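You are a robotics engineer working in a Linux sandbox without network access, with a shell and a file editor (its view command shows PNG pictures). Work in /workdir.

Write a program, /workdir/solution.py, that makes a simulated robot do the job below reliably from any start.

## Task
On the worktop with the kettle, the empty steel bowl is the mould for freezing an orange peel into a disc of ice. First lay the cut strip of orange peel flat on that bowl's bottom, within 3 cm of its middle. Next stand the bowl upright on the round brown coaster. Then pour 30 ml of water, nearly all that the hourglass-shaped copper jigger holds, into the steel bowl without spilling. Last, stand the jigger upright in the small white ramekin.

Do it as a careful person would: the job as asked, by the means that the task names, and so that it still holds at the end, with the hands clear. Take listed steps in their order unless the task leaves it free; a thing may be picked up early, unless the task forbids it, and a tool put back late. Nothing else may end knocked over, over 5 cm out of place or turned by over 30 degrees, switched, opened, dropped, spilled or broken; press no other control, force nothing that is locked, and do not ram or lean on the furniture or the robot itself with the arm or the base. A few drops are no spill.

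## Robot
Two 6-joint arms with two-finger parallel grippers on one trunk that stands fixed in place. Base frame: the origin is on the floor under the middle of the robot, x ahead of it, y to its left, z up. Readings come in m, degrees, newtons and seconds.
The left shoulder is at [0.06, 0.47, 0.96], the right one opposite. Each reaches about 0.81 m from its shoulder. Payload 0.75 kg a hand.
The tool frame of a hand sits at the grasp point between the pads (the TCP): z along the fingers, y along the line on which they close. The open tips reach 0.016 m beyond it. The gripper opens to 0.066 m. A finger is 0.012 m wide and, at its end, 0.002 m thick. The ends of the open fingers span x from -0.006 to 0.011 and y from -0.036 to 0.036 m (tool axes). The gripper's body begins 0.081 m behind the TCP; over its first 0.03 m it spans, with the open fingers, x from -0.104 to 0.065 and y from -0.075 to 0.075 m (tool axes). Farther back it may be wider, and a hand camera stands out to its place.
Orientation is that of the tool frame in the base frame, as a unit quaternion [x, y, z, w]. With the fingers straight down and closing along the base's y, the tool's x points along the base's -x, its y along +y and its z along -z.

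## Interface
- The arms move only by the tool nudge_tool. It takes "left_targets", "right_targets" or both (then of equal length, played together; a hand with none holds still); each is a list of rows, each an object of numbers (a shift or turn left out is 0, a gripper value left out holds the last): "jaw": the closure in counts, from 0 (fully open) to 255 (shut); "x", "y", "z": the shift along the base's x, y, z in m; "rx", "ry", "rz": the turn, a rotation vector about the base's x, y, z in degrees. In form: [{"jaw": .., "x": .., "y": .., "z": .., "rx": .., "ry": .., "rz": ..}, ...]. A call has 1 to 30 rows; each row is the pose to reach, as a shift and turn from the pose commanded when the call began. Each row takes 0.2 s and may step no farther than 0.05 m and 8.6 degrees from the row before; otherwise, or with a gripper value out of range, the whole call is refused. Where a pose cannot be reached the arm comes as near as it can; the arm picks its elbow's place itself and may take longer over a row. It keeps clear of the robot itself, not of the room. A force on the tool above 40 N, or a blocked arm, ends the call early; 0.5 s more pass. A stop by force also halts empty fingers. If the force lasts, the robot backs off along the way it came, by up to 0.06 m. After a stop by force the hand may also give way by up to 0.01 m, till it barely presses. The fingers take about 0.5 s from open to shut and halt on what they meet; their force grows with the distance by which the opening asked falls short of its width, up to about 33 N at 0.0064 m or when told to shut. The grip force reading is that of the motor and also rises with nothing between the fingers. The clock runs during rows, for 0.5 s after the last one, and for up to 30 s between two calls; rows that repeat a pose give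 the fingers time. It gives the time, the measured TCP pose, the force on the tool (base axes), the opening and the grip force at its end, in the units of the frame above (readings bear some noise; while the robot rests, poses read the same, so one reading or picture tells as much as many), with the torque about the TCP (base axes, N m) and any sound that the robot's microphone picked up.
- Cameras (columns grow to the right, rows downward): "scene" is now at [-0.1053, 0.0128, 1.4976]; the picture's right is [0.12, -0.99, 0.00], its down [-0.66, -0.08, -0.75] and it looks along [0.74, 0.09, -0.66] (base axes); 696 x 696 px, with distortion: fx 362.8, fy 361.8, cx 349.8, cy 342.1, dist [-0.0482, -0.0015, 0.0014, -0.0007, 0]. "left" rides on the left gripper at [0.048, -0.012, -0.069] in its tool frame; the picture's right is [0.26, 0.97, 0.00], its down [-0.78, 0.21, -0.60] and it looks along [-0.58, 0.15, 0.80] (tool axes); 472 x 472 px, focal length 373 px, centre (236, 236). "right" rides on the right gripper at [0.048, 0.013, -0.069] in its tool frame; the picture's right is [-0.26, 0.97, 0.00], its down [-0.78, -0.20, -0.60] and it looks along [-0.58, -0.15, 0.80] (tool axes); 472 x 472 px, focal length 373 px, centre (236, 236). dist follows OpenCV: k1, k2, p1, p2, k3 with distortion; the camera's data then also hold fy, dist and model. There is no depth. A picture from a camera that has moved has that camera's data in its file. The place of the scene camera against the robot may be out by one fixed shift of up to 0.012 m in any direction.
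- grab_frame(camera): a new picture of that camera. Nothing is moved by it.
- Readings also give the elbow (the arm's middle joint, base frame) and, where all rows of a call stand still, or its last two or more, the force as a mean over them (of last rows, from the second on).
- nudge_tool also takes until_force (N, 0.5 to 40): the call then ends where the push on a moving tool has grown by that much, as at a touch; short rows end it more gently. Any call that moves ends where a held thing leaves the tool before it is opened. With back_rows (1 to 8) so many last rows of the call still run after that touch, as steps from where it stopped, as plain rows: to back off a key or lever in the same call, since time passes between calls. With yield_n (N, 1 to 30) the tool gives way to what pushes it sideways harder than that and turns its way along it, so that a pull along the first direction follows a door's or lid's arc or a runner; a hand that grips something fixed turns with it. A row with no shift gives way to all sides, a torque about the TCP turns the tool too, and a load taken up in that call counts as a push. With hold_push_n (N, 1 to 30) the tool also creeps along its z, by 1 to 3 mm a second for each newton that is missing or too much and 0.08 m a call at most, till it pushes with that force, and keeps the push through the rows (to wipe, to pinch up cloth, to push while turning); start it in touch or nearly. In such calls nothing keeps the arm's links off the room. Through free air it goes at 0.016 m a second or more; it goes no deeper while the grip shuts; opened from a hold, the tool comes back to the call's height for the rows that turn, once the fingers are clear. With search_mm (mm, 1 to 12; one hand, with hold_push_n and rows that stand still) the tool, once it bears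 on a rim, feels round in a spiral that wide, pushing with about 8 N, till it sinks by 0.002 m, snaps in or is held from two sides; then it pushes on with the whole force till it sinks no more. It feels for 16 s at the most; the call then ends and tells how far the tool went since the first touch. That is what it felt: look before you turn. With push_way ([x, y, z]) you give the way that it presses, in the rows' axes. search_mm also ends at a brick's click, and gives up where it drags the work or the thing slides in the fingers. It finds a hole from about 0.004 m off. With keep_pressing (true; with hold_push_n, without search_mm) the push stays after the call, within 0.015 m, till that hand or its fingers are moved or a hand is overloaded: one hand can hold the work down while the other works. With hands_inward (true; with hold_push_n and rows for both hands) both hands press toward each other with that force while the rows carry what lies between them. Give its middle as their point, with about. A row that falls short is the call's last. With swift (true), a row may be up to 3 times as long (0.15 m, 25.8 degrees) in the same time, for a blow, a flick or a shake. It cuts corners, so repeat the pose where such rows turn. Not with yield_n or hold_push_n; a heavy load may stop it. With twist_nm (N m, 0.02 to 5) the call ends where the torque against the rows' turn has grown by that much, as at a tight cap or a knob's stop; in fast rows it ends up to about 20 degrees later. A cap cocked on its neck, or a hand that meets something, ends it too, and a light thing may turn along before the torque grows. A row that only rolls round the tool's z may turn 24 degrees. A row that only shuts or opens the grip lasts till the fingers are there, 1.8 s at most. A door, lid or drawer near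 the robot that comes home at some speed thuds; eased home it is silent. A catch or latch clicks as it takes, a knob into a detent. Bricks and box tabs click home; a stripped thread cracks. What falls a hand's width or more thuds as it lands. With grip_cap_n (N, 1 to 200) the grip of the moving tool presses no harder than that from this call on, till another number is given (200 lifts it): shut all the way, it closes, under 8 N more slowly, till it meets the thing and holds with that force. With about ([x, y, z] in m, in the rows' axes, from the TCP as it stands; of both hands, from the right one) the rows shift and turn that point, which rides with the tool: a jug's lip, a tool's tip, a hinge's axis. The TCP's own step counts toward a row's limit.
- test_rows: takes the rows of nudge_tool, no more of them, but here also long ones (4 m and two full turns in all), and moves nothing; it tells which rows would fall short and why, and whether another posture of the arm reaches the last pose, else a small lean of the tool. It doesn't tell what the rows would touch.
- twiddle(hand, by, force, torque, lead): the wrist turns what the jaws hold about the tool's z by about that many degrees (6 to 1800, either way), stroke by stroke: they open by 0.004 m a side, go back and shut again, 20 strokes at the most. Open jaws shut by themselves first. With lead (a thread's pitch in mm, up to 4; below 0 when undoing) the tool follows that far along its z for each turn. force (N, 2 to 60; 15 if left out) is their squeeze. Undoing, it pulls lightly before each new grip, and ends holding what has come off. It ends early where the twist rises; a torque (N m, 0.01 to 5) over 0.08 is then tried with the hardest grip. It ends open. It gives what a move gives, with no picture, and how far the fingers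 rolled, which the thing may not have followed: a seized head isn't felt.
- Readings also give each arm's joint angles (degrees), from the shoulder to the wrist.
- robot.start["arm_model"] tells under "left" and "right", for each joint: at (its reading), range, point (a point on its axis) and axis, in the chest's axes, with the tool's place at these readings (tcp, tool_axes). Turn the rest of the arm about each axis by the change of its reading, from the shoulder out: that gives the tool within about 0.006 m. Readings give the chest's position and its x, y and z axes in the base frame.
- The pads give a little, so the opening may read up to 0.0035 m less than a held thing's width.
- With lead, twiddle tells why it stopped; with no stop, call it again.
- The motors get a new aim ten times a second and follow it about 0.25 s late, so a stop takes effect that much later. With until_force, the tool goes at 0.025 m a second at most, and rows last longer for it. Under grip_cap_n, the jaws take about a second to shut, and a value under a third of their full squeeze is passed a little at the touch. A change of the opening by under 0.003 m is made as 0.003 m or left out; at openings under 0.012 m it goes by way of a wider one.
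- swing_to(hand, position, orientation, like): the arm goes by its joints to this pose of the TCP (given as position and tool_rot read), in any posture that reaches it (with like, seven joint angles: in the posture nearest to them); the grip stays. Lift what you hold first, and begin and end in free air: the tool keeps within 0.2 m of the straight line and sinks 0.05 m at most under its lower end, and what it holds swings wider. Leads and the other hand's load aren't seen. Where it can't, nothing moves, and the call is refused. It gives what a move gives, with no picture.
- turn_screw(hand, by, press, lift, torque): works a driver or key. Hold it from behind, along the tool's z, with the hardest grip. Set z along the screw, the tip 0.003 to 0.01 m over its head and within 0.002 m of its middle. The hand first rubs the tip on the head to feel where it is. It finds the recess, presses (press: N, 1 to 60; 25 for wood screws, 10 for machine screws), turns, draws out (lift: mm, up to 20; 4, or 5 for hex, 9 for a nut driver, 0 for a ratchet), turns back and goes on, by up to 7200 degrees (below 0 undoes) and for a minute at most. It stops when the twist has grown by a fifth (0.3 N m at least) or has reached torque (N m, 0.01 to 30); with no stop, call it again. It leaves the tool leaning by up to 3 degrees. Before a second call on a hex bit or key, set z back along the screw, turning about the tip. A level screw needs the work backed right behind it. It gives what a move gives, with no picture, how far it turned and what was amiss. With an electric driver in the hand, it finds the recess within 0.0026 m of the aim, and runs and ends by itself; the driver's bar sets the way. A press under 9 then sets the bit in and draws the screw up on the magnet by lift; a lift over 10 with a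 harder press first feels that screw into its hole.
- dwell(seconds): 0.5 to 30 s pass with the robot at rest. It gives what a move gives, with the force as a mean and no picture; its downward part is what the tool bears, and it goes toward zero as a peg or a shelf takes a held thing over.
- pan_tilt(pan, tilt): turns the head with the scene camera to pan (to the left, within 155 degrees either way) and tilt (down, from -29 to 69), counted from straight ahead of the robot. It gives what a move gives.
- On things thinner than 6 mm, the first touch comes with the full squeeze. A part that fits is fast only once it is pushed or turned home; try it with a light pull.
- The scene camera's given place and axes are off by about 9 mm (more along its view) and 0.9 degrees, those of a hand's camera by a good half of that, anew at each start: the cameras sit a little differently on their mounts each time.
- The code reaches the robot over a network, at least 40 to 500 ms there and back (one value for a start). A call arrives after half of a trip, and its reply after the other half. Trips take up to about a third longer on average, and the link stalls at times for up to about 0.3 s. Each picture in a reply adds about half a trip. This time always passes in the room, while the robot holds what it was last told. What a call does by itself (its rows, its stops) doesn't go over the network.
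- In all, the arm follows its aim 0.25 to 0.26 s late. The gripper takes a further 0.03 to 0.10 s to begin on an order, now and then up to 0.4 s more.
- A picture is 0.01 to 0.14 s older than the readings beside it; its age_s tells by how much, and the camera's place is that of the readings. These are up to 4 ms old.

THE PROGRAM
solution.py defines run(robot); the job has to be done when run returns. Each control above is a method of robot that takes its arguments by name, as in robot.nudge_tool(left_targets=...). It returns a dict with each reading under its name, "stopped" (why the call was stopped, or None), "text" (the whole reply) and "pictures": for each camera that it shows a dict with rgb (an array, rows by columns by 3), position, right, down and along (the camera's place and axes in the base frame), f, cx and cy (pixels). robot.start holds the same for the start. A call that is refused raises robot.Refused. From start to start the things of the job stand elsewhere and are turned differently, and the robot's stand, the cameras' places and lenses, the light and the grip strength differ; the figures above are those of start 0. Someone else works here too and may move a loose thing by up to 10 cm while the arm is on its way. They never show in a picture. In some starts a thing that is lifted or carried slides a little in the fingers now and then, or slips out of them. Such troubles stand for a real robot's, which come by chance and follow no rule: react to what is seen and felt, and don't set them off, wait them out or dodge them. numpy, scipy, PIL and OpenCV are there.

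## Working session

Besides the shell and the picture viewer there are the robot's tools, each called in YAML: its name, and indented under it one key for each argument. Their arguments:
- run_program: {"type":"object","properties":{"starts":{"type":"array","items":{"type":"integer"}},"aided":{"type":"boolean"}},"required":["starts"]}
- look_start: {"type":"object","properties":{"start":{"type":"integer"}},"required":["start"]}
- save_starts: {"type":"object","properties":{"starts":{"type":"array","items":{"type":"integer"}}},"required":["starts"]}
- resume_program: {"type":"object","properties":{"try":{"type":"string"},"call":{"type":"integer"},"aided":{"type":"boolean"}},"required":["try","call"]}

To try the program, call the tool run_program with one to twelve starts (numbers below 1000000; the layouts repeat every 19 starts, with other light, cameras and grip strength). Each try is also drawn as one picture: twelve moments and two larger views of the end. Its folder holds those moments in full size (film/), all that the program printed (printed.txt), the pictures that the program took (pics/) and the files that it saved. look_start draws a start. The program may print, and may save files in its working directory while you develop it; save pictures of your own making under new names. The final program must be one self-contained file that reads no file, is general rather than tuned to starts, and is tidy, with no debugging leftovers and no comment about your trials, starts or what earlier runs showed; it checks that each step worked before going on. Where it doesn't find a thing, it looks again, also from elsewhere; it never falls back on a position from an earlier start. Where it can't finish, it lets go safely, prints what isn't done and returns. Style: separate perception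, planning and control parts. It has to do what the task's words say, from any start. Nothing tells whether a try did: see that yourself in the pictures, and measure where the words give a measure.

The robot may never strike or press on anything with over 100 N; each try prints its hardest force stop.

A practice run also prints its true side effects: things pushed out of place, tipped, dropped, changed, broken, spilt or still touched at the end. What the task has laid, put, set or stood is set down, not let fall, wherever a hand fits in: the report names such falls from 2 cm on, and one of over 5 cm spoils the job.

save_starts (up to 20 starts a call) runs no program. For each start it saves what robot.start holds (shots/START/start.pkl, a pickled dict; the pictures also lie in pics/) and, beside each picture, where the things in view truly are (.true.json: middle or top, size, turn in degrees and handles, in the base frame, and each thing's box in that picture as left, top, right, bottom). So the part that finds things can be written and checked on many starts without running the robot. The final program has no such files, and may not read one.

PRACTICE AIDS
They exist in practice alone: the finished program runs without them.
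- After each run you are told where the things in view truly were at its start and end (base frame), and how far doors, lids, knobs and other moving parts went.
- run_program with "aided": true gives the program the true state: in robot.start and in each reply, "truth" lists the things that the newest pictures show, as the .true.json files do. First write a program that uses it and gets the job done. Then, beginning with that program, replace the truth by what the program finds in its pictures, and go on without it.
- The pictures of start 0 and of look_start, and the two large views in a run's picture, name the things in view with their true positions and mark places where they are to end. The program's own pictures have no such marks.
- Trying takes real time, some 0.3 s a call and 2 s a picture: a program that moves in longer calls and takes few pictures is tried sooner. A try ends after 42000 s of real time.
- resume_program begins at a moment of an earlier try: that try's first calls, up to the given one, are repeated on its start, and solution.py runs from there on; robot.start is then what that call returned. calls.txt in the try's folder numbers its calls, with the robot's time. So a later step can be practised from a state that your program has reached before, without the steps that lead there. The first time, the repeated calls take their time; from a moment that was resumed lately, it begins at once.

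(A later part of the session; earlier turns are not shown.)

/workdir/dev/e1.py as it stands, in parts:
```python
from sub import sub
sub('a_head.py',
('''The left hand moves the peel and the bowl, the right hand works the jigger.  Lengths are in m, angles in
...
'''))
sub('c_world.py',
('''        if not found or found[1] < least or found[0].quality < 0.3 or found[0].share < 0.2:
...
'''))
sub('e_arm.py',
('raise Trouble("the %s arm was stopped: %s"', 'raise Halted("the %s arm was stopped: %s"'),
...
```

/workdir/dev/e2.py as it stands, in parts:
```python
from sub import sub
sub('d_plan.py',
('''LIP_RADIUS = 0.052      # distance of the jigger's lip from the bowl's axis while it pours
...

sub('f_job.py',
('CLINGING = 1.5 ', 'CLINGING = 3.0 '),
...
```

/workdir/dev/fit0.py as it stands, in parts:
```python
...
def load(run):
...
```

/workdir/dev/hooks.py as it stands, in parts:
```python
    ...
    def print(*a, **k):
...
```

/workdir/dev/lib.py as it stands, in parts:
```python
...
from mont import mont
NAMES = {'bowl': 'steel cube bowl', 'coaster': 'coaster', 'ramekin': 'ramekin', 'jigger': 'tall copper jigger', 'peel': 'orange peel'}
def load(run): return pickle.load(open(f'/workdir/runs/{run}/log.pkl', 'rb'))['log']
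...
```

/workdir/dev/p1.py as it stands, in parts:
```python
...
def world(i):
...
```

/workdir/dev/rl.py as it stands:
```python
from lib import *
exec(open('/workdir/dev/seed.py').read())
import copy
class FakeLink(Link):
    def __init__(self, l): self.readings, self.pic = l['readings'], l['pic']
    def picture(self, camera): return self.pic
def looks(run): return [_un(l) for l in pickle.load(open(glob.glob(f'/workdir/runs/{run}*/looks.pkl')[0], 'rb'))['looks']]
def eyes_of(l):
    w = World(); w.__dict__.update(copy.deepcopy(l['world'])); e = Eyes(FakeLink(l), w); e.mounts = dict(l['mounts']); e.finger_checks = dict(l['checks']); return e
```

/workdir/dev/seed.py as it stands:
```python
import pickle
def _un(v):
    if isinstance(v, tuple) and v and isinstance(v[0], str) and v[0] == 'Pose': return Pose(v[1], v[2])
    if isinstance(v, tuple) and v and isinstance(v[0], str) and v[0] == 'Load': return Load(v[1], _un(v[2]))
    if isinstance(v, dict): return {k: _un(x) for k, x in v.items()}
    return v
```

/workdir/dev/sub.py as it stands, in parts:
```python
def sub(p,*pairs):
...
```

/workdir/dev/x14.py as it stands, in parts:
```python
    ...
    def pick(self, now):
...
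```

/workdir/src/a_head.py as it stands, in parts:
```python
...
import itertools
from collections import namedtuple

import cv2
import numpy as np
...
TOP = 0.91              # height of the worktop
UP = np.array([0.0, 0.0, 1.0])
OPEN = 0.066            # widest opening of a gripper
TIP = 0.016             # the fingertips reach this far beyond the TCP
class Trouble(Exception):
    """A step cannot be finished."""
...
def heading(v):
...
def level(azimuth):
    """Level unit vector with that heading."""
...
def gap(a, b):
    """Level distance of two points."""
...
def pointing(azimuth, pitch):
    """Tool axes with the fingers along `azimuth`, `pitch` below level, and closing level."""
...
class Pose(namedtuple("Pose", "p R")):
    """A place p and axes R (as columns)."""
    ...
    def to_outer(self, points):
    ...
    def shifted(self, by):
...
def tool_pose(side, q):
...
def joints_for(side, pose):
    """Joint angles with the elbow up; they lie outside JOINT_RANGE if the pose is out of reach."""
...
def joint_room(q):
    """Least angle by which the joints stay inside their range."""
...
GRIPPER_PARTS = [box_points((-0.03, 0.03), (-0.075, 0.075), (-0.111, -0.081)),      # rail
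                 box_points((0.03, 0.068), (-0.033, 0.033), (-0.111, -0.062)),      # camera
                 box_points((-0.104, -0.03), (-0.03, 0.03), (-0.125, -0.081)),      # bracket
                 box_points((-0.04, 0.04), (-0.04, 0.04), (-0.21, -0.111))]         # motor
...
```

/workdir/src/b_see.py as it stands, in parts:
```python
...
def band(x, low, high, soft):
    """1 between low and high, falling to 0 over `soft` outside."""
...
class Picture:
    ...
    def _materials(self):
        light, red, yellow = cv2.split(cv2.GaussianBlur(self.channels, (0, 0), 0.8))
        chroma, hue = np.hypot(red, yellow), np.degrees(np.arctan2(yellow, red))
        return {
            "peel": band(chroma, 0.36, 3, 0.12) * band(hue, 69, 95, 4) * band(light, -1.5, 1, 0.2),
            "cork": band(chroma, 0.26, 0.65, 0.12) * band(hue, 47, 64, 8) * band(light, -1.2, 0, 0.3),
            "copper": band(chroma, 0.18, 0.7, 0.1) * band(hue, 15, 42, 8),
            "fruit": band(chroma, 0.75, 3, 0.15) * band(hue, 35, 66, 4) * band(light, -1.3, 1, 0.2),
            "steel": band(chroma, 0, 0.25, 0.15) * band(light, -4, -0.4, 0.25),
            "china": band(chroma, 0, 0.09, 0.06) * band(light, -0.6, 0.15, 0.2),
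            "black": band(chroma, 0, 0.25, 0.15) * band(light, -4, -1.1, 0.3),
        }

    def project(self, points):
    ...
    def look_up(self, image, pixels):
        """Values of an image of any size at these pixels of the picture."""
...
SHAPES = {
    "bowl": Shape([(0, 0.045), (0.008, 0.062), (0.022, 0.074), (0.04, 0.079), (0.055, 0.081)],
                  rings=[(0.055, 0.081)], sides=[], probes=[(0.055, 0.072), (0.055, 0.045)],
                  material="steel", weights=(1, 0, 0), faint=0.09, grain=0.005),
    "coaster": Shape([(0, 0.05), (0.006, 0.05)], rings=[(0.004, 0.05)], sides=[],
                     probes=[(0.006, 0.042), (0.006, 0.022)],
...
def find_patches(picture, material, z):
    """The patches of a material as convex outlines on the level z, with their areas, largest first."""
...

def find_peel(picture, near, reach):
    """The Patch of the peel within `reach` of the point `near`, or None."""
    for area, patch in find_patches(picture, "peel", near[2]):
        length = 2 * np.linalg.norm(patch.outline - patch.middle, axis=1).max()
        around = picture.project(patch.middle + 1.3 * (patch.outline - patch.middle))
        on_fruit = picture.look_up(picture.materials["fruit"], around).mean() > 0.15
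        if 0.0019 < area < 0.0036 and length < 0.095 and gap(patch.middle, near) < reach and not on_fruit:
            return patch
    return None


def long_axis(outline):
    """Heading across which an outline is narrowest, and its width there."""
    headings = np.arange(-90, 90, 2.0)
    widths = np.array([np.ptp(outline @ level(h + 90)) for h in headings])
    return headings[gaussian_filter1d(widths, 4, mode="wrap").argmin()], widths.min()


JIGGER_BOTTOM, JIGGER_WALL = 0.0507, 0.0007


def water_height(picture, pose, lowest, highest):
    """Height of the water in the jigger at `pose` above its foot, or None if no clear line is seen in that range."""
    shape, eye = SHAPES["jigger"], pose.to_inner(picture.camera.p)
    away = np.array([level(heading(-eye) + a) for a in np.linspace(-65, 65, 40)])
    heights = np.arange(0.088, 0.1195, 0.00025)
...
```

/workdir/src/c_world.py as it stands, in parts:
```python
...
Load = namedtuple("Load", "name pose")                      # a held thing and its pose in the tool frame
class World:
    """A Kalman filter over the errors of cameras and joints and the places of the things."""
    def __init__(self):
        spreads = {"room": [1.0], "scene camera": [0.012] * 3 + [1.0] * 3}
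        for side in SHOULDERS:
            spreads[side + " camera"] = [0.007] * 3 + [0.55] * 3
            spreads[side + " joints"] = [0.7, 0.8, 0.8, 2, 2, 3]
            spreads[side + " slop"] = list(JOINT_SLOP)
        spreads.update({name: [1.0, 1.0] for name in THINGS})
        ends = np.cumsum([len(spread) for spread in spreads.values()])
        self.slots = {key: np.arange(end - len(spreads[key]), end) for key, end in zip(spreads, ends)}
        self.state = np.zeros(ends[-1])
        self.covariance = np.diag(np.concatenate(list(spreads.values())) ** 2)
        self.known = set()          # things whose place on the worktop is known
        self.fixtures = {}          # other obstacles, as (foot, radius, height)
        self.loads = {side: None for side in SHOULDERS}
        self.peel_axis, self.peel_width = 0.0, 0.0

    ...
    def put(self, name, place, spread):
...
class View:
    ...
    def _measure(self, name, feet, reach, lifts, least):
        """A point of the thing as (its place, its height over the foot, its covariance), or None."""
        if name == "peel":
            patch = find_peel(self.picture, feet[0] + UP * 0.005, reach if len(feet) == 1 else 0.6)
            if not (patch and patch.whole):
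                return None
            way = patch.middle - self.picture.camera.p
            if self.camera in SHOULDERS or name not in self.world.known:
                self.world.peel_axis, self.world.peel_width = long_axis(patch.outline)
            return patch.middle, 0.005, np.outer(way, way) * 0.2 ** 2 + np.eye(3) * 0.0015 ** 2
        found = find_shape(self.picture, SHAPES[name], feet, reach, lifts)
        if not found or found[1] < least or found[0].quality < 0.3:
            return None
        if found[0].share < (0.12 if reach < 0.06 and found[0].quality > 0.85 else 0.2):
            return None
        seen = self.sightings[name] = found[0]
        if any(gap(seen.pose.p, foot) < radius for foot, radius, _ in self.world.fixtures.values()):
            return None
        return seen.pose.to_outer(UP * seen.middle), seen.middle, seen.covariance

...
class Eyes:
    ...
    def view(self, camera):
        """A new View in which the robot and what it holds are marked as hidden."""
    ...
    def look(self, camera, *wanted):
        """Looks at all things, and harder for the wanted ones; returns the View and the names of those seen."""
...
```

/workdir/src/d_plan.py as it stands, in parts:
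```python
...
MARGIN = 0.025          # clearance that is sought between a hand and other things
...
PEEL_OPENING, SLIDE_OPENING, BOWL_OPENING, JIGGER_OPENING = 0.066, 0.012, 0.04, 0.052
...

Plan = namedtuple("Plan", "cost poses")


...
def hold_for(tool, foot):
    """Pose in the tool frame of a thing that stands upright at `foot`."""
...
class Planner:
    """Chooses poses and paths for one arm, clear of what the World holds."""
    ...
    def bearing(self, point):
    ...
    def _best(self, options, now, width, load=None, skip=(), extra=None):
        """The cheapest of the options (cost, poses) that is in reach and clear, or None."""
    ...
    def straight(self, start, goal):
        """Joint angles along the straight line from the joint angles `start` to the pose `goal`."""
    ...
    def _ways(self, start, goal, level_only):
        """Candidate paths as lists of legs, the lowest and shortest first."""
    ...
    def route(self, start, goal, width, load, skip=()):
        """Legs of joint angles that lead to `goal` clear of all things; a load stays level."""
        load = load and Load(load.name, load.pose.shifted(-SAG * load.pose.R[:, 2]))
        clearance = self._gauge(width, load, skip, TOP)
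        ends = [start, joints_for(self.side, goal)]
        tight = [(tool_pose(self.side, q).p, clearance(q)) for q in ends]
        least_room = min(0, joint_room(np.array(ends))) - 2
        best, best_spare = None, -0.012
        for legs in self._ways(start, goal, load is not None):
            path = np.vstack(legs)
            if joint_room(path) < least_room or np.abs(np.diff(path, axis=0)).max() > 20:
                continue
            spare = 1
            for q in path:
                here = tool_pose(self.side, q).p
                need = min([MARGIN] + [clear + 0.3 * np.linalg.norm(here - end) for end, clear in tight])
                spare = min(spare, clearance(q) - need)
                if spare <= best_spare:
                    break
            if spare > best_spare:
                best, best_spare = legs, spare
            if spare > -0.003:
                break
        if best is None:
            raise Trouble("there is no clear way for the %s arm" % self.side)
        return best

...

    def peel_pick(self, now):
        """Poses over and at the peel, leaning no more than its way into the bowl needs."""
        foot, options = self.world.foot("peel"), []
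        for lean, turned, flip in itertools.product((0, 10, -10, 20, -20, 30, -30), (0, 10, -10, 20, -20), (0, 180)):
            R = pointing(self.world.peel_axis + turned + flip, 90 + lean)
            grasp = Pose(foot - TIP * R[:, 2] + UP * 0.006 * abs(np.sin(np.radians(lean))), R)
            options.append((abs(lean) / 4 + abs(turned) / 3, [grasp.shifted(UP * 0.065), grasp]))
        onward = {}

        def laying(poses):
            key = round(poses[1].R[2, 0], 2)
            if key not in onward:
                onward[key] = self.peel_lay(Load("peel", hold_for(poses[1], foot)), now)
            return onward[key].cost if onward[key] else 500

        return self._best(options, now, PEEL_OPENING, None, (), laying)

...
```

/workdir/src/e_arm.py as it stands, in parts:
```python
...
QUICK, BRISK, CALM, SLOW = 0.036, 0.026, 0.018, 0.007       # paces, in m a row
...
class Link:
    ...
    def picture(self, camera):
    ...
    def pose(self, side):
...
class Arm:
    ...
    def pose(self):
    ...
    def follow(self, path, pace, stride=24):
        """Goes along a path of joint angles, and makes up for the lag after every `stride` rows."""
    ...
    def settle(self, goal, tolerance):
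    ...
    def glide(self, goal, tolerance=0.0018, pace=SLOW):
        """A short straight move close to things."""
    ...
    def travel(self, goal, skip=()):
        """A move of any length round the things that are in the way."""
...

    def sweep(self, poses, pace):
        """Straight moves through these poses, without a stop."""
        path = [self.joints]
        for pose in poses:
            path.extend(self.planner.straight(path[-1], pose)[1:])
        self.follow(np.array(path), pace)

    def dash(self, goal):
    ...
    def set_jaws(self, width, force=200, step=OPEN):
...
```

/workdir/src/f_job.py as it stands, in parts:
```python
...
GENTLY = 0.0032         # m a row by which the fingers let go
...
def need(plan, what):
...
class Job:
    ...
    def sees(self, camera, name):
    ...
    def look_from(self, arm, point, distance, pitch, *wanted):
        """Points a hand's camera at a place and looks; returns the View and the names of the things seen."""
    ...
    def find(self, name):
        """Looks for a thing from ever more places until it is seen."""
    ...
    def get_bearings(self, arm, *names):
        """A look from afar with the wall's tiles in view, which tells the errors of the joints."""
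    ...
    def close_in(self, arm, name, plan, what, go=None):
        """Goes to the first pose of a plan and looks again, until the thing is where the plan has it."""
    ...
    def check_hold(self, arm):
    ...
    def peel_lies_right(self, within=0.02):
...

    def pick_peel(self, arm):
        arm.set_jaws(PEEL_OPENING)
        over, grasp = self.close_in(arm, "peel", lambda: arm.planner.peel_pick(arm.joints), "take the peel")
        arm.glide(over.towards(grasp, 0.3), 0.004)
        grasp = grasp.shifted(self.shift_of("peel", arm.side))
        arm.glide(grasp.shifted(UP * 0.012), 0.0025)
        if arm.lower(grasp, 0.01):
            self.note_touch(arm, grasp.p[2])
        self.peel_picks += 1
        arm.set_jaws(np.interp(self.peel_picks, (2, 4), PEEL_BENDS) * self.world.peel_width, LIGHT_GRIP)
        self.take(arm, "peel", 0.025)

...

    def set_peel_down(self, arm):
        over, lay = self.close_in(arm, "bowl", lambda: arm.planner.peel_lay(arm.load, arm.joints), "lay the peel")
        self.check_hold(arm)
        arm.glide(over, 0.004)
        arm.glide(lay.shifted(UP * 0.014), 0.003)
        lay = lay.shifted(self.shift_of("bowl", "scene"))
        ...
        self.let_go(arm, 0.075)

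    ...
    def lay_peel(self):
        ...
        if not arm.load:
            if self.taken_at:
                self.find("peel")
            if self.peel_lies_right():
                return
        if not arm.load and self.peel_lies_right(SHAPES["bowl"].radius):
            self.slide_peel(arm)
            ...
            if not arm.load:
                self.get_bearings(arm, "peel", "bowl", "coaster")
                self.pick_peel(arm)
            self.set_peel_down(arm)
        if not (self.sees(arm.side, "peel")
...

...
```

```bash
cd /workdir; cat dev/mont.py; python3 - <<'E'
import cv2, numpy as np, glob, json
ims=[cv2.imread(glob.glob(f'shots/{s}/pics/*scene.png')[0])[150:560,60:640] for s in (0,1,6,7,14,16)]
cv2.imwrite('pics/v.png', np.vstack([np.hstack(ims[:3]),np.hstack(ims[3:])]))
for s in range(19):
    T=json.load(open(glob.glob(f'shots/{s}/pics/*scene.true.json')[0]))
    T=T if isinstance(T,list) else T.get('things',T)
    print(s,' '.join('%s(%.2f %.2f)'%(t['name'].split()[-1][:4],*t['centre'][:2]) for t in T if 'centre' in t))
E
```

```text
import sys,glob
from PIL import Image, ImageDraw
def mont(files,out,cols=5,sz=300,crop=None):
    rows=(len(files)+cols-1)//cols
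    im=Image.new('RGB',(cols*sz,rows*sz))
    for i,f in enumerate(files):
        a=Image.open(f).convert('RGB') if isinstance(f,str) else Image.fromarray(f)
        if crop: a=a.crop(crop)
        a=a.resize((sz,sz),Image.LANCZOS)
        if isinstance(f,str): ImageDraw.Draw(a).text((3,3),f.split('/')[-1][:-4],fill=(0,255,0))
        im.paste(a,((i%cols)*sz,(i//cols)*sz))
    im.save(out)
if __name__=='__main__':
    mont(sys.argv[3:],'/workdir/pics/v.png',int(sys.argv[1]),int(sys.argv[2]))
0 peel(0.43 0.08) bowl(0.51 0.32) coas(0.53 0.09) jigg(0.51 -0.28) rame(0.55 -0.08) swit(0.60 -0.50) lid(0.67 -0.42) kett(0.68 -0.45) base(0.67 -0.42)
1 peel(0.38 0.18) bowl(0.56 0.36) coas(0.54 0.17) jigg(0.31 -0.04) rame(0.55 -0.04) swit(0.55 -0.40) lid(0.62 -0.32) kett(0.63 -0.35) base(0.62 -0.32)
2 peel(0.38 0.03) bowl(0.65 0.18) coas(0.46 -0.02) jigg(0.45 -0.14) rame(0.53 -0.24)
3 peel(0.33 0.13) bowl(0.56 0.32) coas(0.51 0.09) jigg(0.38 0.01) rame(0.52 -0.15) swit(0.50 -0.45) lid(0.57 -0.37) kett(0.58 -0.40) base(0.57 -0.37) draw(0.47 0.15)
4 peel(0.33 0.13) bowl(0.47 0.37) coas(0.47 0.01) jigg(0.34 0.01) rame(0.51 -0.12) swit(0.50 -0.45) lid(0.57 -0.37) kett(0.58 -0.40) base(0.57 -0.37) draw(0.47 0.15)
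5 peel(0.33 0.13) bowl(0.52 0.35) coas(0.34 -0.00) jigg(0.44 -0.17) rame(0.54 -0.12) swit(0.50 -0.45) lid(0.57 -0.37) kett(0.58 -0.40) base(0.57 -0.37) draw(0.47 0.15)
6 peel(0.43 0.13) bowl(0.44 0.29) coas(0.54 0.07) jigg(0.47 -0.11) rame(0.60 -0.10) swit(0.60 -0.45) lid(0.67 -0.37) kett(0.68 -0.40)
7 peel(0.33 0.08) bowl(0.36 0.21) coas(0.46 -0.00) jigg(0.29 -0.26) rame(0.49 -0.16) draw(0.47 0.10) lid(0.57 -0.42)
8 peel(0.33 0.13) bowl(0.54 0.38) coas(0.51 0.04) jigg(0.43 -0.12) rame(0.55 -0.19) swit(0.50 -0.45) lid(0.57 -0.37) kett(0.58 -0.40) base(0.57 -0.37) draw(0.47 0.15)
9 peel(0.33 0.18) bowl(0.56 0.30) coas(0.51 0.10) jigg(0.35 -0.04) rame(0.48 -0.10) swit(0.50 -0.40) lid(0.57 -0.32) kett(0.58 -0.35) base(0.57 -0.32)
10 peel(0.43 0.18) bowl(0.58 0.38) coas(0.49 0.10) jigg(0.45 -0.11) rame(0.63 -0.10) swit(0.60 -0.40) lid(0.67 -0.32) kett(0.68 -0.35)
11 peel(0.38 0.13) bowl(0.56 0.32) coas(0.54 0.07) jigg(0.48 -0.07) rame(0.52 -0.19) swit(0.55 -0.45) lid(0.62 -0.37) kett(0.63 -0.40) base(0.62 -0.37) draw(0.52 0.15)
12 peel(0.38 0.13) bowl(0.51 0.33) coas(0.45 0.09) jigg(0.37 -0.17) rame(0.57 -0.11) swit(0.55 -0.45) lid(0.62 -0.37) kett(0.63 -0.40) base(0.62 -0.37)
13 peel(0.38 0.13) bowl(0.48 0.30) coas(0.43 0.01) jigg(0.54 -0.18) rame(0.58 -0.08)
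14 peel(0.38 0.08) bowl(0.42 0.25) coas(0.44 -0.01) jigg(0.46 -0.12) rame(0.58 -0.10) swit(0.55 -0.50) lid(0.62 -0.42) kett(0.63 -0.45) base(0.62 -0.42)
15 peel(0.43 0.13) bowl(0.55 0.33) coas(0.52 0.04) jigg(0.41 -0.11) rame(0.62 -0.14) swit(0.60 -0.45) lid(0.67 -0.37) kett(0.68 -0.40)
16 peel(0.33 0.13) bowl(0.40 0.27) coas(0.35 0.03) jigg(0.33 -0.22) rame(0.48 -0.05) swit(0.50 -0.45) lid(0.57 -0.37) kett(0.58 -0.40) base(0.57 -0.37) draw(0.47 0.15)
17 peel(0.33 0.08) bowl(0.39 0.32) coas(0.46 -0.01) jigg(0.39 -0.15) rame(0.53 -0.22) lid(0.57 -0.42) swit(0.50 -0.50) kett(0.58 -0.45) base(0.57 -0.42) draw(0.47 0.10)
18 peel(0.38 0.13) bowl(0.40 0.33) coas(0.46 0.07) jigg(0.37 -0.11) rame(0.57 -0.16) swit(0.55 -0.45) lid(0.62 -0.37) kett(0.63 -0.40) base(0.62 -0.37)
```

View /workdir/pics/v.png

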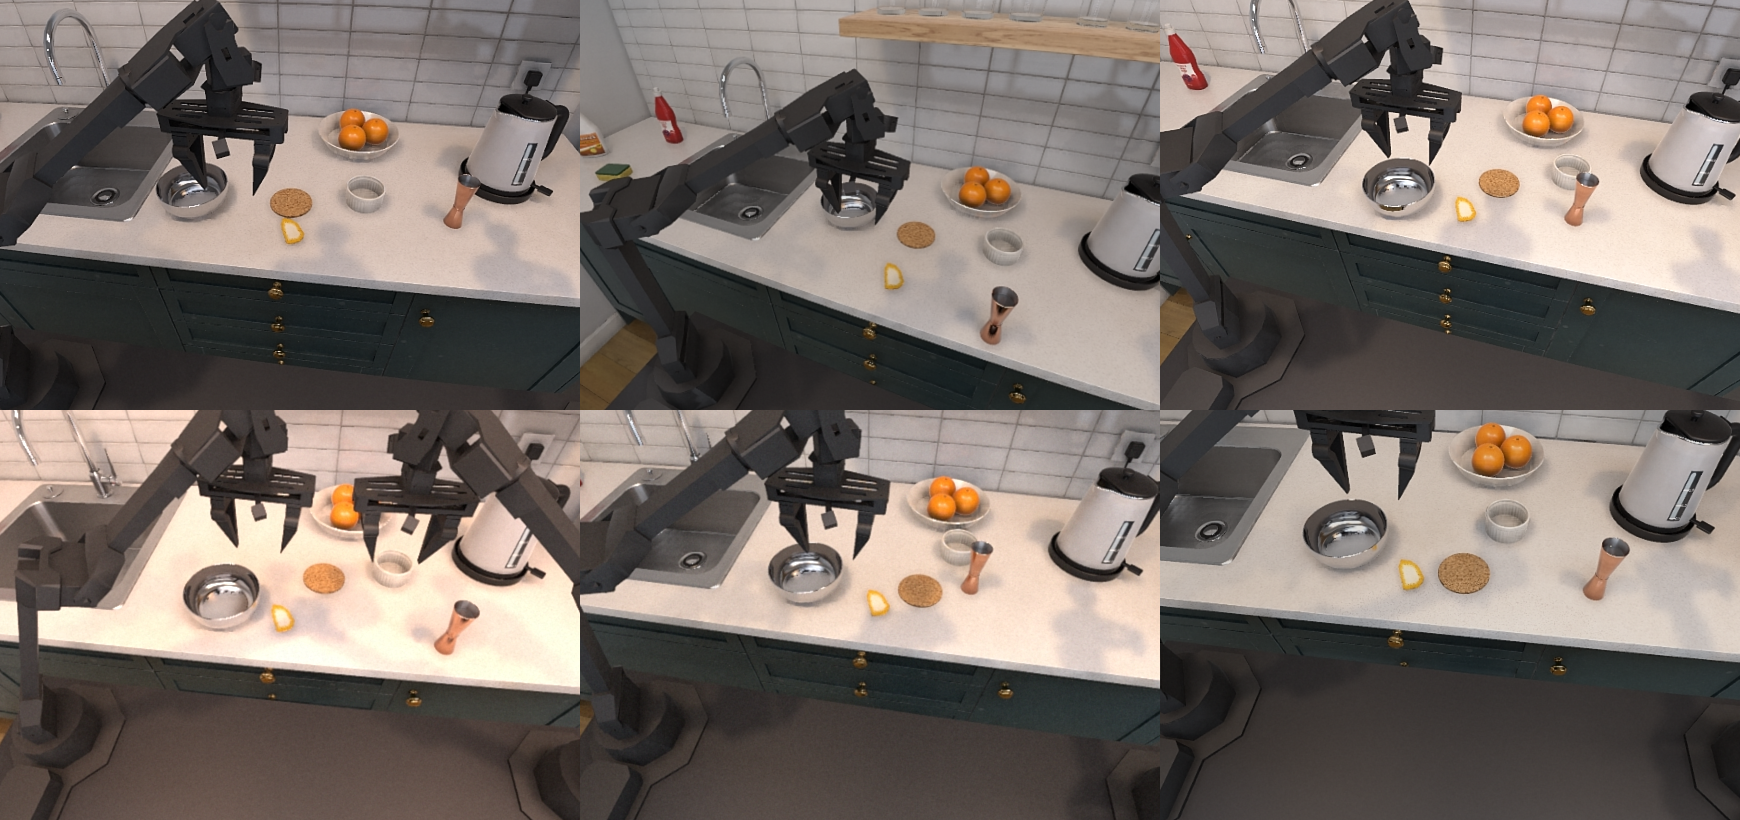

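```bash
cd /workdir; cp -r src src_v1; cd dev; python3 - <<'E'
from sub import sub
sub('b_see.py',
 ('band(hue, 69, 95, 4) * band(light, -1.5, 1, 0.2)', 'band(hue, 69, 95, 4) * band(light, -2, 1, 0.2)'),
 ('''    """The Patch of the peel within `reach` of the point `near`, or None."""
    for area, patch in find_patches(picture, "peel", near[2]):
        length = 2 * np.linalg.norm(patch.outline - patch.middle, axis=1).max()
        around = picture.project(patch.middle + 1.3 * (patch.outline - patch.middle))
        on_fruit = picture.look_up(picture.materials["fruit"], around).mean() > 0.15
        if 0.0019 < area < 0.0036 and length < 0.095 and gap(patch.middle, near) < reach and not on_fruit:
            return patch
    return None


def long_axis(outline):
    """Heading across which an outline is narrowest, and its width there."""
    headings = np.arange(-90, 90, 2.0)
    widths = np.array([np.ptp(outline @ level(h + 90)) for h in headings])
    return headings[gaussian_filter1d(widths, 4, mode="wrap").argmin()], widths.min()
''', '''    """The Patch of the peel within `reach` of the point `near`, or None."""
    for area, patch in find_patches(picture, "peel", near[2]):
        length = 2 * np.linalg.norm(patch.outline - patch.middle, axis=1).max()
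        if (0.0016 < area < 0.0036 and length < 0.095 and gap(patch.middle, near) < reach
                and long_axis(patch.outline)[1] > 0.034 and share_around(picture, patch, 1.3, "fruit") < 0.15):
            return patch
    return None
'''),
 ('''def find_peel(picture''', '''def long_axis(outline):
    """Heading across which an outline is narrowest, and its width there."""
    headings = np.arange(-90, 90, 2.0)
    widths = np.array([np.ptp(outline @ level(h + 90)) for h in headings])
    return headings[gaussian_filter1d(widths, 4, mode="wrap").argmin()], widths.min()


def share_around(picture, patch, scale, material):
    """Share of a material along the outline of a patch, when that is scaled about its middle."""
    pixels = picture.project(patch.middle + scale * (patch.outline - patch.middle))
    return picture.look_up(picture.materials[material], pixels).mean()


def find_peel(picture'''))
sub('c_world.py',
 ('self.peel_axis, self.peel_width = 0.0, 0.0', 'self.peel_axis, self.peel_width, self.skin_up = 0.0, 0.0, False'),
 ('''long_axis(patch.outline)
''', '''long_axis(patch.outline)
                self.world.skin_up = share_around(self.picture, patch, 0.35, "peel") > 0.5
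'''))
sub('d_plan.py',
 ('''
Plan = namedtuple''', '''# Rolling the peel over: the fingertips' way as (ahead of its last place, height, the fingers' pitch).
ROLL = ((0.055, 0.05, 88), (0.055, 0.05, 65), (0.055, 0.05, 42), (0.055, 0.052, 20),
        (0.045, 0.037, 27), (0.015, 0.022, 36), (0.0, 0.015, 43))
ROLL_GROUND = (np.arange(0.38, 0.6, 0.03), np.arange(0.0, 0.31, 0.03))               # x and y of places for it

Plan = namedtuple'''),
 ('''clear of all things; a load stays level."""''', '''clear of all things; a vessel stays level."""'''),
 ('self._ways(start, goal, load is not None)', 'self._ways(start, goal, load and load.name != "peel")'),
 ('''    def peel_pick(self, now):
''', '''    def _coaster_cost(self, poses):
        """Cost of the gripper's body coming down near the coaster."""
        body = np.vstack([pose.to_outer(part) for pose in poses for part in GRIPPER_PARTS]) - self.world.foot("coaster")
        near = np.hypot(body[:, 0], body[:, 1]) < SHAPES["coaster"].radius + 0.015
        return 1000 * max(0, MARGIN - body[near, 2].min(initial=1))

    def peel_pick_aslant(self, now):
        """Poses over and at the peel, leaning so far that the wrist can then tip it past upright."""
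        foot, options = self.world.foot("peel"), []
        for lean, turned, flip in itertools.product((38, 33), (0, 10, -10, 20, -20), (0, 180)):
            azimuth = self.world.peel_axis + turned + flip
            R = pointing(azimuth, 90 + lean)
            grasp = Pose(foot - TIP * R[:, 2] + UP * 0.001 + 0.008 * level(azimuth), R)
            options.append((38 - lean + abs(turned) / 2, [grasp.shifted(UP * 0.05), grasp]))
        return self._best(options, now, PEEL_OPENING, None, (), self._coaster_cost)

    def _free_radius(self, point):
        """Distance from a point of the worktop to the nearest thing on it."""
        return min(gap(point, self.world.foot(name)) - SHAPES[name].radius - max(0, SHAPES[name].height - 0.06)
                   for name in self.world.known - {"peel"})

    def peel_roll(self, now):
        """Poses that stand a peel which is held aslant on its end, and draw it over on to its other side."""
        options = []
        for x, y, swing in itertools.product(*ROLL_GROUND, (45, 60, 75, 90, 105, -45, -60, -75, -90, -105)):
            place = np.array([x, y, TOP])
            azimuth = self.bearing(place) + swing
            free = min(self._free_radius(place + ahead * level(azimuth)) for ahead in (-0.015, 0.03))
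            if free > 0.04:
                axes = [pointing(azimuth, pitch) for _, _, pitch in ROLL]
                poses = [Pose(place + ahead * level(azimuth) + height * UP - TIP * R[:, 2], R)
                         for (ahead, height, _), R in zip(ROLL, axes)]
                way = gap(poses[0].p, tool_pose(self.side, now).p)
                options.append((10 * way + 200 * max(0, 0.06 - free), poses))
        return self._best(options, now, PEEL_OPENING, None, (), self._coaster_cost)

    def peel_pick(self, now):
'''),
 ('''[grasp.shifted(UP * 0.065), grasp]))
        onward = {}

        def laying''', '''[grasp.shifted(UP * 0.065), grasp]))
        onward = {}

        def laying'''))
sub('f_job.py',
 ('''    def pick_peel(self, arm):
        arm.set_jaws(PEEL_OPENING)
        over, grasp = self.close_in(arm, "peel", lambda: arm.planner.peel_pick(arm.joints), "take the peel")
''', '''    def pick_peel(self, arm, plan):
        arm.set_jaws(PEEL_OPENING)
        over, grasp = self.close_in(arm, "peel", lambda: plan(arm.joints), "take the peel")
'''),
 ('''    def set_peel_down(self, arm):
''', '''    def roll_peel(self, arm):
        poses = need(arm.planner.peel_roll(arm.joints), "turn the peel over")
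        arm.travel(poses[0])
        self.eyes.look("scene")
        self.check_hold(arm)
        arm.sweep(poses[1:4], CALM, 4)
        arm.settle(poses[3], 0.003)
        with suppress(Halted):      # the robot takes a peel that turns in the fingers for a lost one
            arm.sweep(poses[4:], SLOW, 3)
        self.world.loads[arm.side], self.peel_picks = None, 0
        self.world.put("peel", arm.pose.to_outer(UP * TIP), 0.02)
        arm.set_jaws(PEEL_OPENING, step=GENTLY)
        arm.glide(arm.pose.shifted(UP * 0.06), 0.008, CALM)

    def turn_peel(self):
        """Turns the peel skin side up, so that it will rest on its edge and not rock in the water."""
        arm = self.arms["left"]
        if not arm.load:
            if self.taken_at:
                self.find("peel")
            self.get_bearings(arm, "peel", "bowl", "coaster")
            self.look_at_peel(arm)
            if self.world.skin_up or self.peel_lies_right(SHAPES["bowl"].radius):
                return
            self.pick_peel(arm, arm.planner.peel_pick_aslant)
        self.roll_peel(arm)
        self.look_at_peel(arm)
        if not self.world.skin_up:
            raise Trouble("the peel has not turned over")

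    def look_at_peel(self, arm):
        if "peel" not in self.look_from(arm, self.world.foot("peel"), 0.21, 85, "peel")[1]:
            self.find("peel")
            self.look_from(arm, self.world.foot("peel"), 0.21, 85, "peel")

    def set_peel_down(self, arm):
'''),
 ('''            if self.taken_at:
                self.find("peel")
            if self.peel_lies_right():
                return
''', '''            if not self.sees(arm.side, "peel"):
                self.find("peel")
            if self.peel_lies_right():
                return
'''),
 ('''                self.get_bearings(arm, "peel", "bowl", "coaster")
                self.pick_peel(arm)
''', '''                self.look_at_peel(arm)
                self.pick_peel(arm, arm.planner.peel_pick)
'''))
sub('a_head.py', ('from collections import namedtuple\n', 'from collections import namedtuple\nfrom contextlib import suppress\n'))
sub('e_arm.py', ('def sweep(self, poses, pace):', 'def sweep(self, poses, pace, stride=24):'), ('self.follow(np.array(path), pace)\n', 'self.follow(np.array(path), pace, stride)\n'))
E
cat plans.py | head -40; cat t10.py; ls ../runs/038*/ | head -20; ls -d ../runs/03[3-9]* | tr '\n' ' '
```

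```text
from rl import *
from rl import _un
import time
np.set_printoptions(suppress=True, precision=0, linewidth=200)
for f in sorted(glob.glob('../runs/035*')+glob.glob('../runs/029_start19[7]')+glob.glob('../runs/029_start20[01]')+glob.glob('../runs/026*')):
    L = [_un(l) for l in pickle.load(open(f + '/looks.pkl', 'rb'))['looks']]
    l = [l for l in L if l['wanted']==('jigger',) and l['camera']=='scene' and l['call']>60]
    if not l: continue
    l = l[0]
    e = eyes_of(l); w = e.world; out = f[-7:] + ' '
    for side in ('right', 'left'):
        P = Planner(w, side); t = time.time(); plan = P.jigger_pick(e.true_joints(side), 80)
        if not plan: out += ' | %s none' % side; continue
        load = Load('jigger', hold_for(plan.poses[-1], w.foot('jigger'))); t1 = time.time(); pour = P.pour(load, joints_for(side, plan.poses[-1]), 80); t2 = time.time()
        q = np.array([joints_for(side, p) for p in pour.poses]); J = [p @ facing(load.pose) for p in pour.poses]
        lips = [s.to_outer(Shape.circle(JIGGER.height, JIGGER.radius, 36))[:, 2].min() - w.foot('bowl')[2] for s in J]
        way = heading(J[-1].R[:, 2]) - heading(pour.poses[0].R[:, 2])
        out += ' | %s cost %.0f pitch %.0f way %.0f q3 %.0f room %.0f lips %s t %.1f %.1f' % (side, plan.cost, -np.degrees(np.arcsin(plan.poses[-1].R[2, 2])), way, q[:, 2].min(), joint_room(q), np.array(lips[6::2]) * 1000, t1 - t, t2 - t1)
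    print(out)
../runs/038_start400/:
calls.txt
dev.txt
film.png
printed.txt
solution.py

../runs/038_start401/:
calls.txt
dev.txt
film.png
looks.pkl
printed.txt
solution.py

../runs/038_start402/:
calls.txt
dev.txt
film.png
looks.pkl
../runs/033_start0 ../runs/033_start1 ../runs/033_start2 ../runs/033_start3 ../runs/033_start4 ../runs/033_start5 ../runs/033_start6 ../runs/033_start7 ../runs/034_start107 ../runs/034_start126 ../runs/034_start145 ../runs/034_start164 ../runs/034_start183 ../runs/034_start202 ../runs/034_start221 ../runs/034_start240 ../runs/034_start31 ../runs/034_start50 ../runs/034_start69 ../runs/034_start88 ../runs/035_start0 ../runs/035_start1 ../runs/035_start13 ../runs/035_start14 ../runs/035_start16 ../runs/035_start2 ../runs/035_start3 ../runs/035_start4 ../runs/035_start5 ../runs/035_start6 ../runs/035_start8 ../runs/035_start9 ../runs/036_start2 ../runs/036_start383 ../runs/036_start386 ../runs/036_start387 ../runs/036_start389 ../runs/036_start390 ../runs/036_start391 ../runs/036_start392 ../runs/036_start395 ../runs/036_start397 ../runs/036_start398 ../runs/036_start8 ../runs/037_start383 ../runs/038_start400 ../runs/038_start401 ../runs/038_start402 ../runs/038_start403 ../runs/038_start404 ../runs/038_start405 ../runs/038_start406 ../runs/038_start407 ../runs/038_start408 ../runs/038_start409 ../runs/038_start410 ../runs/038_start411 
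```

```bash
cd /workdir/dev; cat > t20.py <<'E'
from lib import *
np.set_printoptions(suppress=True, precision=0, linewidth=200)
def world_of(s):
    T = json.load(open(glob.glob(f'../shots/{s}/pics/*scene.true.json')[0])); T = T if isinstance(T, list) else T['things']; T = {t['name']: t for t in T}
    w = World()
    for n, N in NAMES.items(): w.put(n, np.array(T[N]['centre']), 0.002)
    c = np.array(T['orange peel']['corners']); w.peel_axis = heading(c[1] + c[2] - c[0] - c[3]); w.peel_axis = (w.peel_axis + 90) % 180 - 90
    p = w.foot('peel'); w.fixtures['kettle'] = (p + [0.24, -0.5, 0], 0.11, 0.25); w.fixtures['fruit'] = (p + [0.33, -0.16, 0], 0.115, 0.09)
    return w
if __name__ == '__main__':
  for s in range(19):
    w = world_of(s); P = Planner(w, 'left'); foot = w.foot('peel')
    now = joints_for('left', Pose(foot + UP * 0.12, pointing(P.bearing(foot), 85)))
    t = time.time(); pick = P.peel_pick_aslant(now)
    if not pick: print(s, 'no pick'); continue
    legs0 = P.route(now, pick.poses[0], OPEN, None)
    g = pick.poses[1]; load = Load('peel', hold_for(g, foot)); q = joints_for('left', g.shifted(UP * 0.025)); w.known.discard('peel')
    t1 = time.time(); roll = P.peel_roll(q); t2 = time.time()
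    if not roll: print(s, 'no roll'); continue
    legs = P.route(q, roll.poses[0], 0.035, load); path = np.vstack(legs); top = max((tool_pose('left', x) @ load.pose).p[2] for x in path) - TOP
    Q = np.array([joints_for('left', p) for p in roll.poses]); tip = roll.poses[-1].to_outer(UP * TIP)
    full = np.vstack([P.straight(a, b) for a, b in zip(Q, roll.poses[1:])])
    print(s, 'axis %.0f pick %.1f az %.0f q' % (w.peel_axis, pick.cost, heading(-g.R[:, 2])), q, '| roll %.1f' % roll.cost, (tip[:2] * 100), 'az %.0f' % heading(roll.poses[-1].R[:, 2]), Q[0], Q[3], 'room %.0f legs %d top %.3f t %.1f %.1f' % (joint_room(full), len(legs), top, t1 - t, t2 - t1))
E
python3 t20.py
cat > t21.py <<'E'
from rl import *
rows=[]
for run in ['038_start401','038_start402','038_start403','035_start0','035_start14','035_start16','036_start387','036_start391']:
    for l in looks(run):
        t=l['truth'].get('orange peel'); e=eyes_of(l)
        if 'peel' not in e.world.known: continue
        v=e.view(l['camera']); p=find_peel(v.picture,e.world.foot('peel')+UP*0.005,0.05)
        if p: rows.append((share_around(v.picture,p,0.35,'peel'),long_axis(p.outline)[1],run,l['call'],l['camera'],p.whole))
print(len(rows)); [print('%.2f %.3f %s %s %s %s'%r) for r in sorted(rows)[-12:]]; print(sorted(r[1] for r in rows if r[5])[:8])
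E
python3 t21.py
```

```text
0 axis -65 pick 3.8 az 115 q [ -40.   15.  100.  -29.   33. -135.] | roll 2.4 [38.  9.] az 55 [ -44.   27.   68.    2.   85. -100.] [ -65.   48.   57.   61.  111. -116.] room 12 legs 3 top 0.052 t 0.0 0.1
1 axis -65 pick 3.3 az 115 q [ -32.   -2.  123.  -40.   32. -117.] | roll 2.5 [38. 21.] az 66 [-33.  10.  93.   2.  77. -99.] [ -57.   32.   87.   55.  106. -130.] room 17 legs 3 top 0.052 t 0.0 0.1
2 axis -65 pick 4.0 az 115 q [ -50.   15.  100.  -19.   29. -151.] | roll 3.1 [38.  9.] az 55 [ -44.   27.   68.    2.   85. -100.] [ -65.   48.   57.   61.  111. -116.] room 12 legs 3 top 0.082 t 0.0 0.2
3 axis -65 pick 4.1 az 115 q [ -45.   -3.  125.  -30.   25. -136.] | roll 3.7 [38. 24.] az 69 [-29.   7.  98.   2.  76. -99.] [ -54.   29.   92.   54.  105. -132.] room 18 legs 3 top 0.082 t 0.0 0.1
4 axis -65 pick 4.1 az 115 q [ -45.   -3.  125.  -30.   25. -136.] | roll 3.8 [38. 21.] az 51 [-33.  12.  90.   2.  77. -84.] [ -59.   27.   97.   63.   94. -128.] room 29 legs 3 top 0.082 t 0.0 0.2
5 axis -65 pick 4.1 az 115 q [ -45.   -3.  125.  -30.   25. -136.] | roll 3.4 [38. 18.] az 63 [-36.  14.  88.   2.  78. -99.] [ -59.   35.   81.   57.  107. -127.] room 16 legs 3 top 0.082 t 0.0 0.2
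6 no pick
7 no pick
8 axis -65 pick 4.1 az 115 q [ -45.   -3.  125.  -30.   25. -136.] | roll 3.3 [38. 15.] az 60 [-39.  18.  83.   2.  80. -99.] [ -61.   39.   74.   58.  108. -124.] room 15 legs 3 top 0.082 t 0.0 0.2
9 axis -65 pick 3.3 az 115 q [ -38.   -9.  131.  -37.   28. -124.] | roll 3.1 [38. 21.] az 66 [-33.  10.  93.   2.  77. -99.] [ -57.   32.   87.   55.  106. -130.] room 17 legs 3 top 0.082 t 0.0 0.1
10 axis -65 pick 3.3 az 115 q [ -28.    6.  114.  -40.   36. -114.] | roll 2.0 [38. 15.] az 60 [-39.  18.  83.   2.  80. -99.] [ -61.   39.   74.   58.  108. -124.] room 15 legs 3 top 0.052 t 0.0 0.1
11 axis -65 pick 3.5 az 115 q [ -39.    3.  117.  -34.   29. -128.] | roll 2.6 [38. 12.] az 57 [ -42.   22.   76.    2.   83. -100.] [ -63.   43.   66.   59.  110. -121.] room 13 legs 3 top 0.052 t 0.0 0.1
12 axis -65 pick 3.5 az 115 q [ -39.    3.  117.  -34.   29. -128.] | roll 2.8 [38. 18.] az 63 [-36.  14.  88.   2.  78. -99.] [ -59.   35.   81.   57.  107. -127.] room 16 legs 3 top 0.082 t 0.0 0.1
13 axis -65 pick 7.0 az 115 q [ -39.    3.  117.  -34.   29. -128.] | roll 2.6 [38. 12.] az 57 [ -42.   22.   76.    2.   83. -100.] [ -63.   43.   66.   59.  110. -121.] room 13 legs 3 top 0.052 t 0.0 0.1
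14 axis -65 pick 27.4 az 135 q [-52.  10. 106.   7.  32. 168.] | roll 5.4 [38.  9.] az 10 [-45.  35.  54.   2.  90. -55.] [ -67.   27.   96.   79.   69. -119.] room 26 legs 3 top 0.082 t 0.0 0.1
15 axis -65 pick 3.5 az 115 q [ -34.   10.  108.  -35.   34. -124.] | roll 2.2 [38. 12.] az 57 [ -42.   22.   76.    2.   83. -100.] [ -63.   43.   66.   59.  110. -121.] room 13 legs 3 top 0.052 t 0.0 0.1Traceback (most recent call last):
  File "/workdir/dev/t20.py", line 20, in <module>
    legs = P.route(q, roll.poses[0], 0.035, load); path = np.vstack(legs); top = max((tool_pose('left', x) @ load.pose).p[2] for x in path) - TOP
  File "/workdir/src/d_plan.py", line 189, in route
    raise Trouble("there is no clear way for the %s arm" % self.side)
lib.Trouble: there is no clear way for the left arm
Traceback (most recent call last):
  File "/workdir/dev/t21.py", line 4, in <module>
    for l in looks(run):
             ~~~~~^^^^^
  File "/workdir/dev/rl.py", line 7, in looks
    def looks(run): return [_un(l) for l in pickle.load(open(glob.glob(f'/workdir/runs/{run}*/looks.pkl')[0], 'rb'))['looks']]
                                                             ~~~~~~~~~~~~~~~~~~~~~~~~~~~~~~~~~~~~~~~~~~~~^^^
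IndexError: list index out of range
```

```bash
cd /workdir/dev; ls ../runs/*/looks.pkl | sed 's/..\/runs\///;s/.looks.pkl//' | tr '\n' ' '; python3 - <<'E'
from rl import *
for r in ('038_start401','038_start402'): print([l['world']['peel_axis'] for l in looks(r)[3:8]])
E
sed -i "s/w.peel_axis = (w.peel_axis + 90) % 180 - 90/w.peel_axis = 23/" t20.py; python3 t20.py
sed -i "s/^for run in .*/for run in [f.split('\/')[2] for f in sorted(glob.glob('..\/runs\/03[568]*\/looks.pkl'))][::2]:/" t21.py; python3 t21.py
```

```text
010_start12 026_start101 026_start115 026_start116 029_start194 036_start2 036_start390 036_start392 036_start398 036_start8 038_start401 038_start402 038_start404 038_start405 038_start406 038_start407 [0.0, np.float64(22.0), np.float64(24.0), np.float64(24.0), np.float64(22.0)]
[0.0, np.float64(24.0), np.float64(24.0), np.float64(24.0), np.float64(22.0)]
0 axis 23 pick 2.4 az -157 q [-62.  33.  71.  39.  76.  85.] | roll 1.8 [38.  9.] az -125 [-55.  32.  59.  -2.  88.  70.] [-33.  34.  85. -71.  83. 117.] room 31 legs 3 top 0.052 t 0.0 0.1
1 axis 23 pick 2.1 az -157 q [-61.  13. 103.  42.  66.  77.] | roll 1.6 [38. 18.] az -132 [-48.  16.  85.  -2.  79.  84.] [-23.  30.  92. -63.  95. 126.] room 28 legs 3 top 0.052 t 0.0 0.1
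2 axis 23 pick 2.1 az -157 q [-69.  39.  61.  38.  84.  82.] | roll 1.1 [38.  6.] az -142 [-57.  35.  54.  -2.  91.  85.] [-36.  45.  63. -66.  98. 113.] room 21 legs 3 top 0.052 t 0.0 0.1
3 axis 23 pick 1.8 az 23 q [-35.  30.  76. -32.  95. -55.] | roll 1.8 [38. 18.] az 18 [-37.  20.  78.   2.  80. -55.] [ -62.   18.  112.   80.   70. -126.] room 43 legs 3 top 0.082 t 0.0 0.1
4 axis 23 pick 1.8 az 23 q [-35.  30.  76. -32.  95. -55.] | roll 1.6 [38. 15.] az 15 [-40.  25.  71.   2.  83. -55.] [ -64.   21.  107.   80.   69. -124.] room 40 legs 3 top 0.082 t 0.0 0.1
5 axis 23 pick 1.8 az 23 q [-35.  30.  76. -32.  95. -55.] | roll 1.6 [38. 12.] az 12 [-43.  30.  63.   2.  86. -55.] [ -65.   24.  102.   80.   69. -121.] room 35 legs 3 top 0.082 t 0.0 0.2
6 axis 23 pick 2.3 az -157 q [-59.  25.  85.  41.  70.  84.] | roll 2.5 [38.  6.] az -142 [-57.  35.  54.  -2.  91.  85.] [-36.  45.  63. -66.  98. 113.] room 21 legs 3 top 0.082 t 0.0 0.1
7 axis 23 pick 1.9 az -157 q [-72.  26.  84.  39.  78.  74.] | roll 4.0 [53. 21.] az -119 [-34.  41.  44.  -2.  95.  85.] [-14.  49.  55. -67.  99. 109.] room 16 legs 4 top 0.082 t 0.0 0.2
8 axis 23 pick 1.8 az 23 q [-35.  30.  76. -32.  95. -55.] | roll 1.6 [38. 12.] az 12 [-43.  30.  63.   2.  86. -55.] [ -65.   24.  102.   80.   69. -121.] room 35 legs 3 top 0.082 t 0.0 0.1
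9 axis 23 pick 2.0 az -157 q [-68.   9. 109.  41.  69.  71.] | roll 2.1 [38. 27.] az -92 [-38.  10.  93.  -2.  75.  55.] [ -9.  11. 123. -80.  71. 131.] room 39 legs 3 top 0.052 t 0.0 0.1
10 axis 23 pick 2.3 az -157 q [-55.  17.  97.  42.  64.  83.] | roll 1.6 [38. 21.] az -129 [-46.  12.  90.  -2.  77.  84.] [-19.  27.  97. -63.  94. 128.] room 29 legs 3 top 0.052 t 0.0 0.1
11 axis 23 pick 2.1 az -157 q [-64.  20.  92.  41.  71.  78.] | roll 1.3 [38. 15.] az -135 [-51.  20.  79.  -2.  81.  84.] [-27.  33.  86. -64.  95. 123.] room 28 legs 3 top 0.052 t 0.0 0.1
12 axis 23 pick 2.0 az 23 q [-32.  39.  60. -31. 103. -56.] | roll 2.0 [38. 18.] az 18 [-37.  20.  78.   2.  80. -55.] [ -62.   18.  112.   80.   70. -126.] room 43 legs 3 top 0.052 t 0.0 0.1
13 axis 23 pick 2.1 az -157 q [-64.  20.  92.  41.  71.  78.] | roll 3.4 [38. 15.] az 0 [-41.  27.  68.   1.  84. -41.] [ -62.   15.  116.   92.   56. -127.] room 35 legs 3 top 0.082 t 0.0 0.1
14 axis 23 pick 2.1 az -157 q [-67.  29.  78.  39.  77.  79.] | roll 3.9 [38.  9.] az 10 [-45.  35.  54.   2.  90. -55.] [ -67.   27.   96.   79.   69. -119.] room 26 legs 3 top 0.082 t 0.0 0.1
15 axis 23 pick 2.3 az -157 q [-59.  25.  85.  41.  70.  84.] | roll 1.6 [38. 15.] az -135 [-51.  20.  79.  -2.  81.  84.] [-27.  33.  86. -64.  95. 123.] room 28 legs 3 top 0.052 t 0.0 0.1
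16 axis 23 pick 1.9 az -157 q [-70.  17.  97.  40.  73.  72.] | roll 4.8 [56. 27.] az -112 [-27.  41.  44.  -2.  95.  85.] [ -6.  50.  54. -67.  99. 109.] room 16 legs 4 top 0.082 t 0.0 0.2
17 axis 23 pick 1.9 az 23 q [-40.  37.  65. -34.  97. -62.] | roll 1.7 [38.  9.] az 10 [-45.  35.  54.   2.  90. -55.] [ -67.   27.   96.   79.   69. -119.] room 26 legs 3 top 0.082 t 0.0 0.1
18 axis 23 pick 2.1 az -157 q [-64.  20.  92.  41.  71.  78.] | roll 3.7 [38. 15.] az 30 [-39.  22.  75.   2.  82. -70.] [ -64.   27.   97.   71.   82. -123.] room 39 legs 3 top 0.082 t 0.0 0.1
69
0.00 0.046 036_start392 13 left True
0.00 0.047 038_start407 103 scene True
0.00 0.047 038_start407 63 left False
0.00 0.048 038_start402 13 left False
0.00 0.048 038_start407 66 left False
0.00 0.049 038_start405 12 left True
0.00 0.048 038_start407 104 scene True
0.00 0.047 038_start407 102 scene True
0.00 0.048 038_start407 124 scene True
0.02 0.037 038_start407 62 scene True
0.03 0.041 038_start407 59 scene True
0.11 0.040 038_start402 107 right True
[np.float64(0.037390973836572694), np.float64(0.040253631296339853), np.float64(0.040654935324108465), np.float64(0.04194267896277504), np.float64(0.0420604049474618), np.float64(0.042248299626361674), np.float64(0.04234344208559296), np.float64(0.04255168532016858)]
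```

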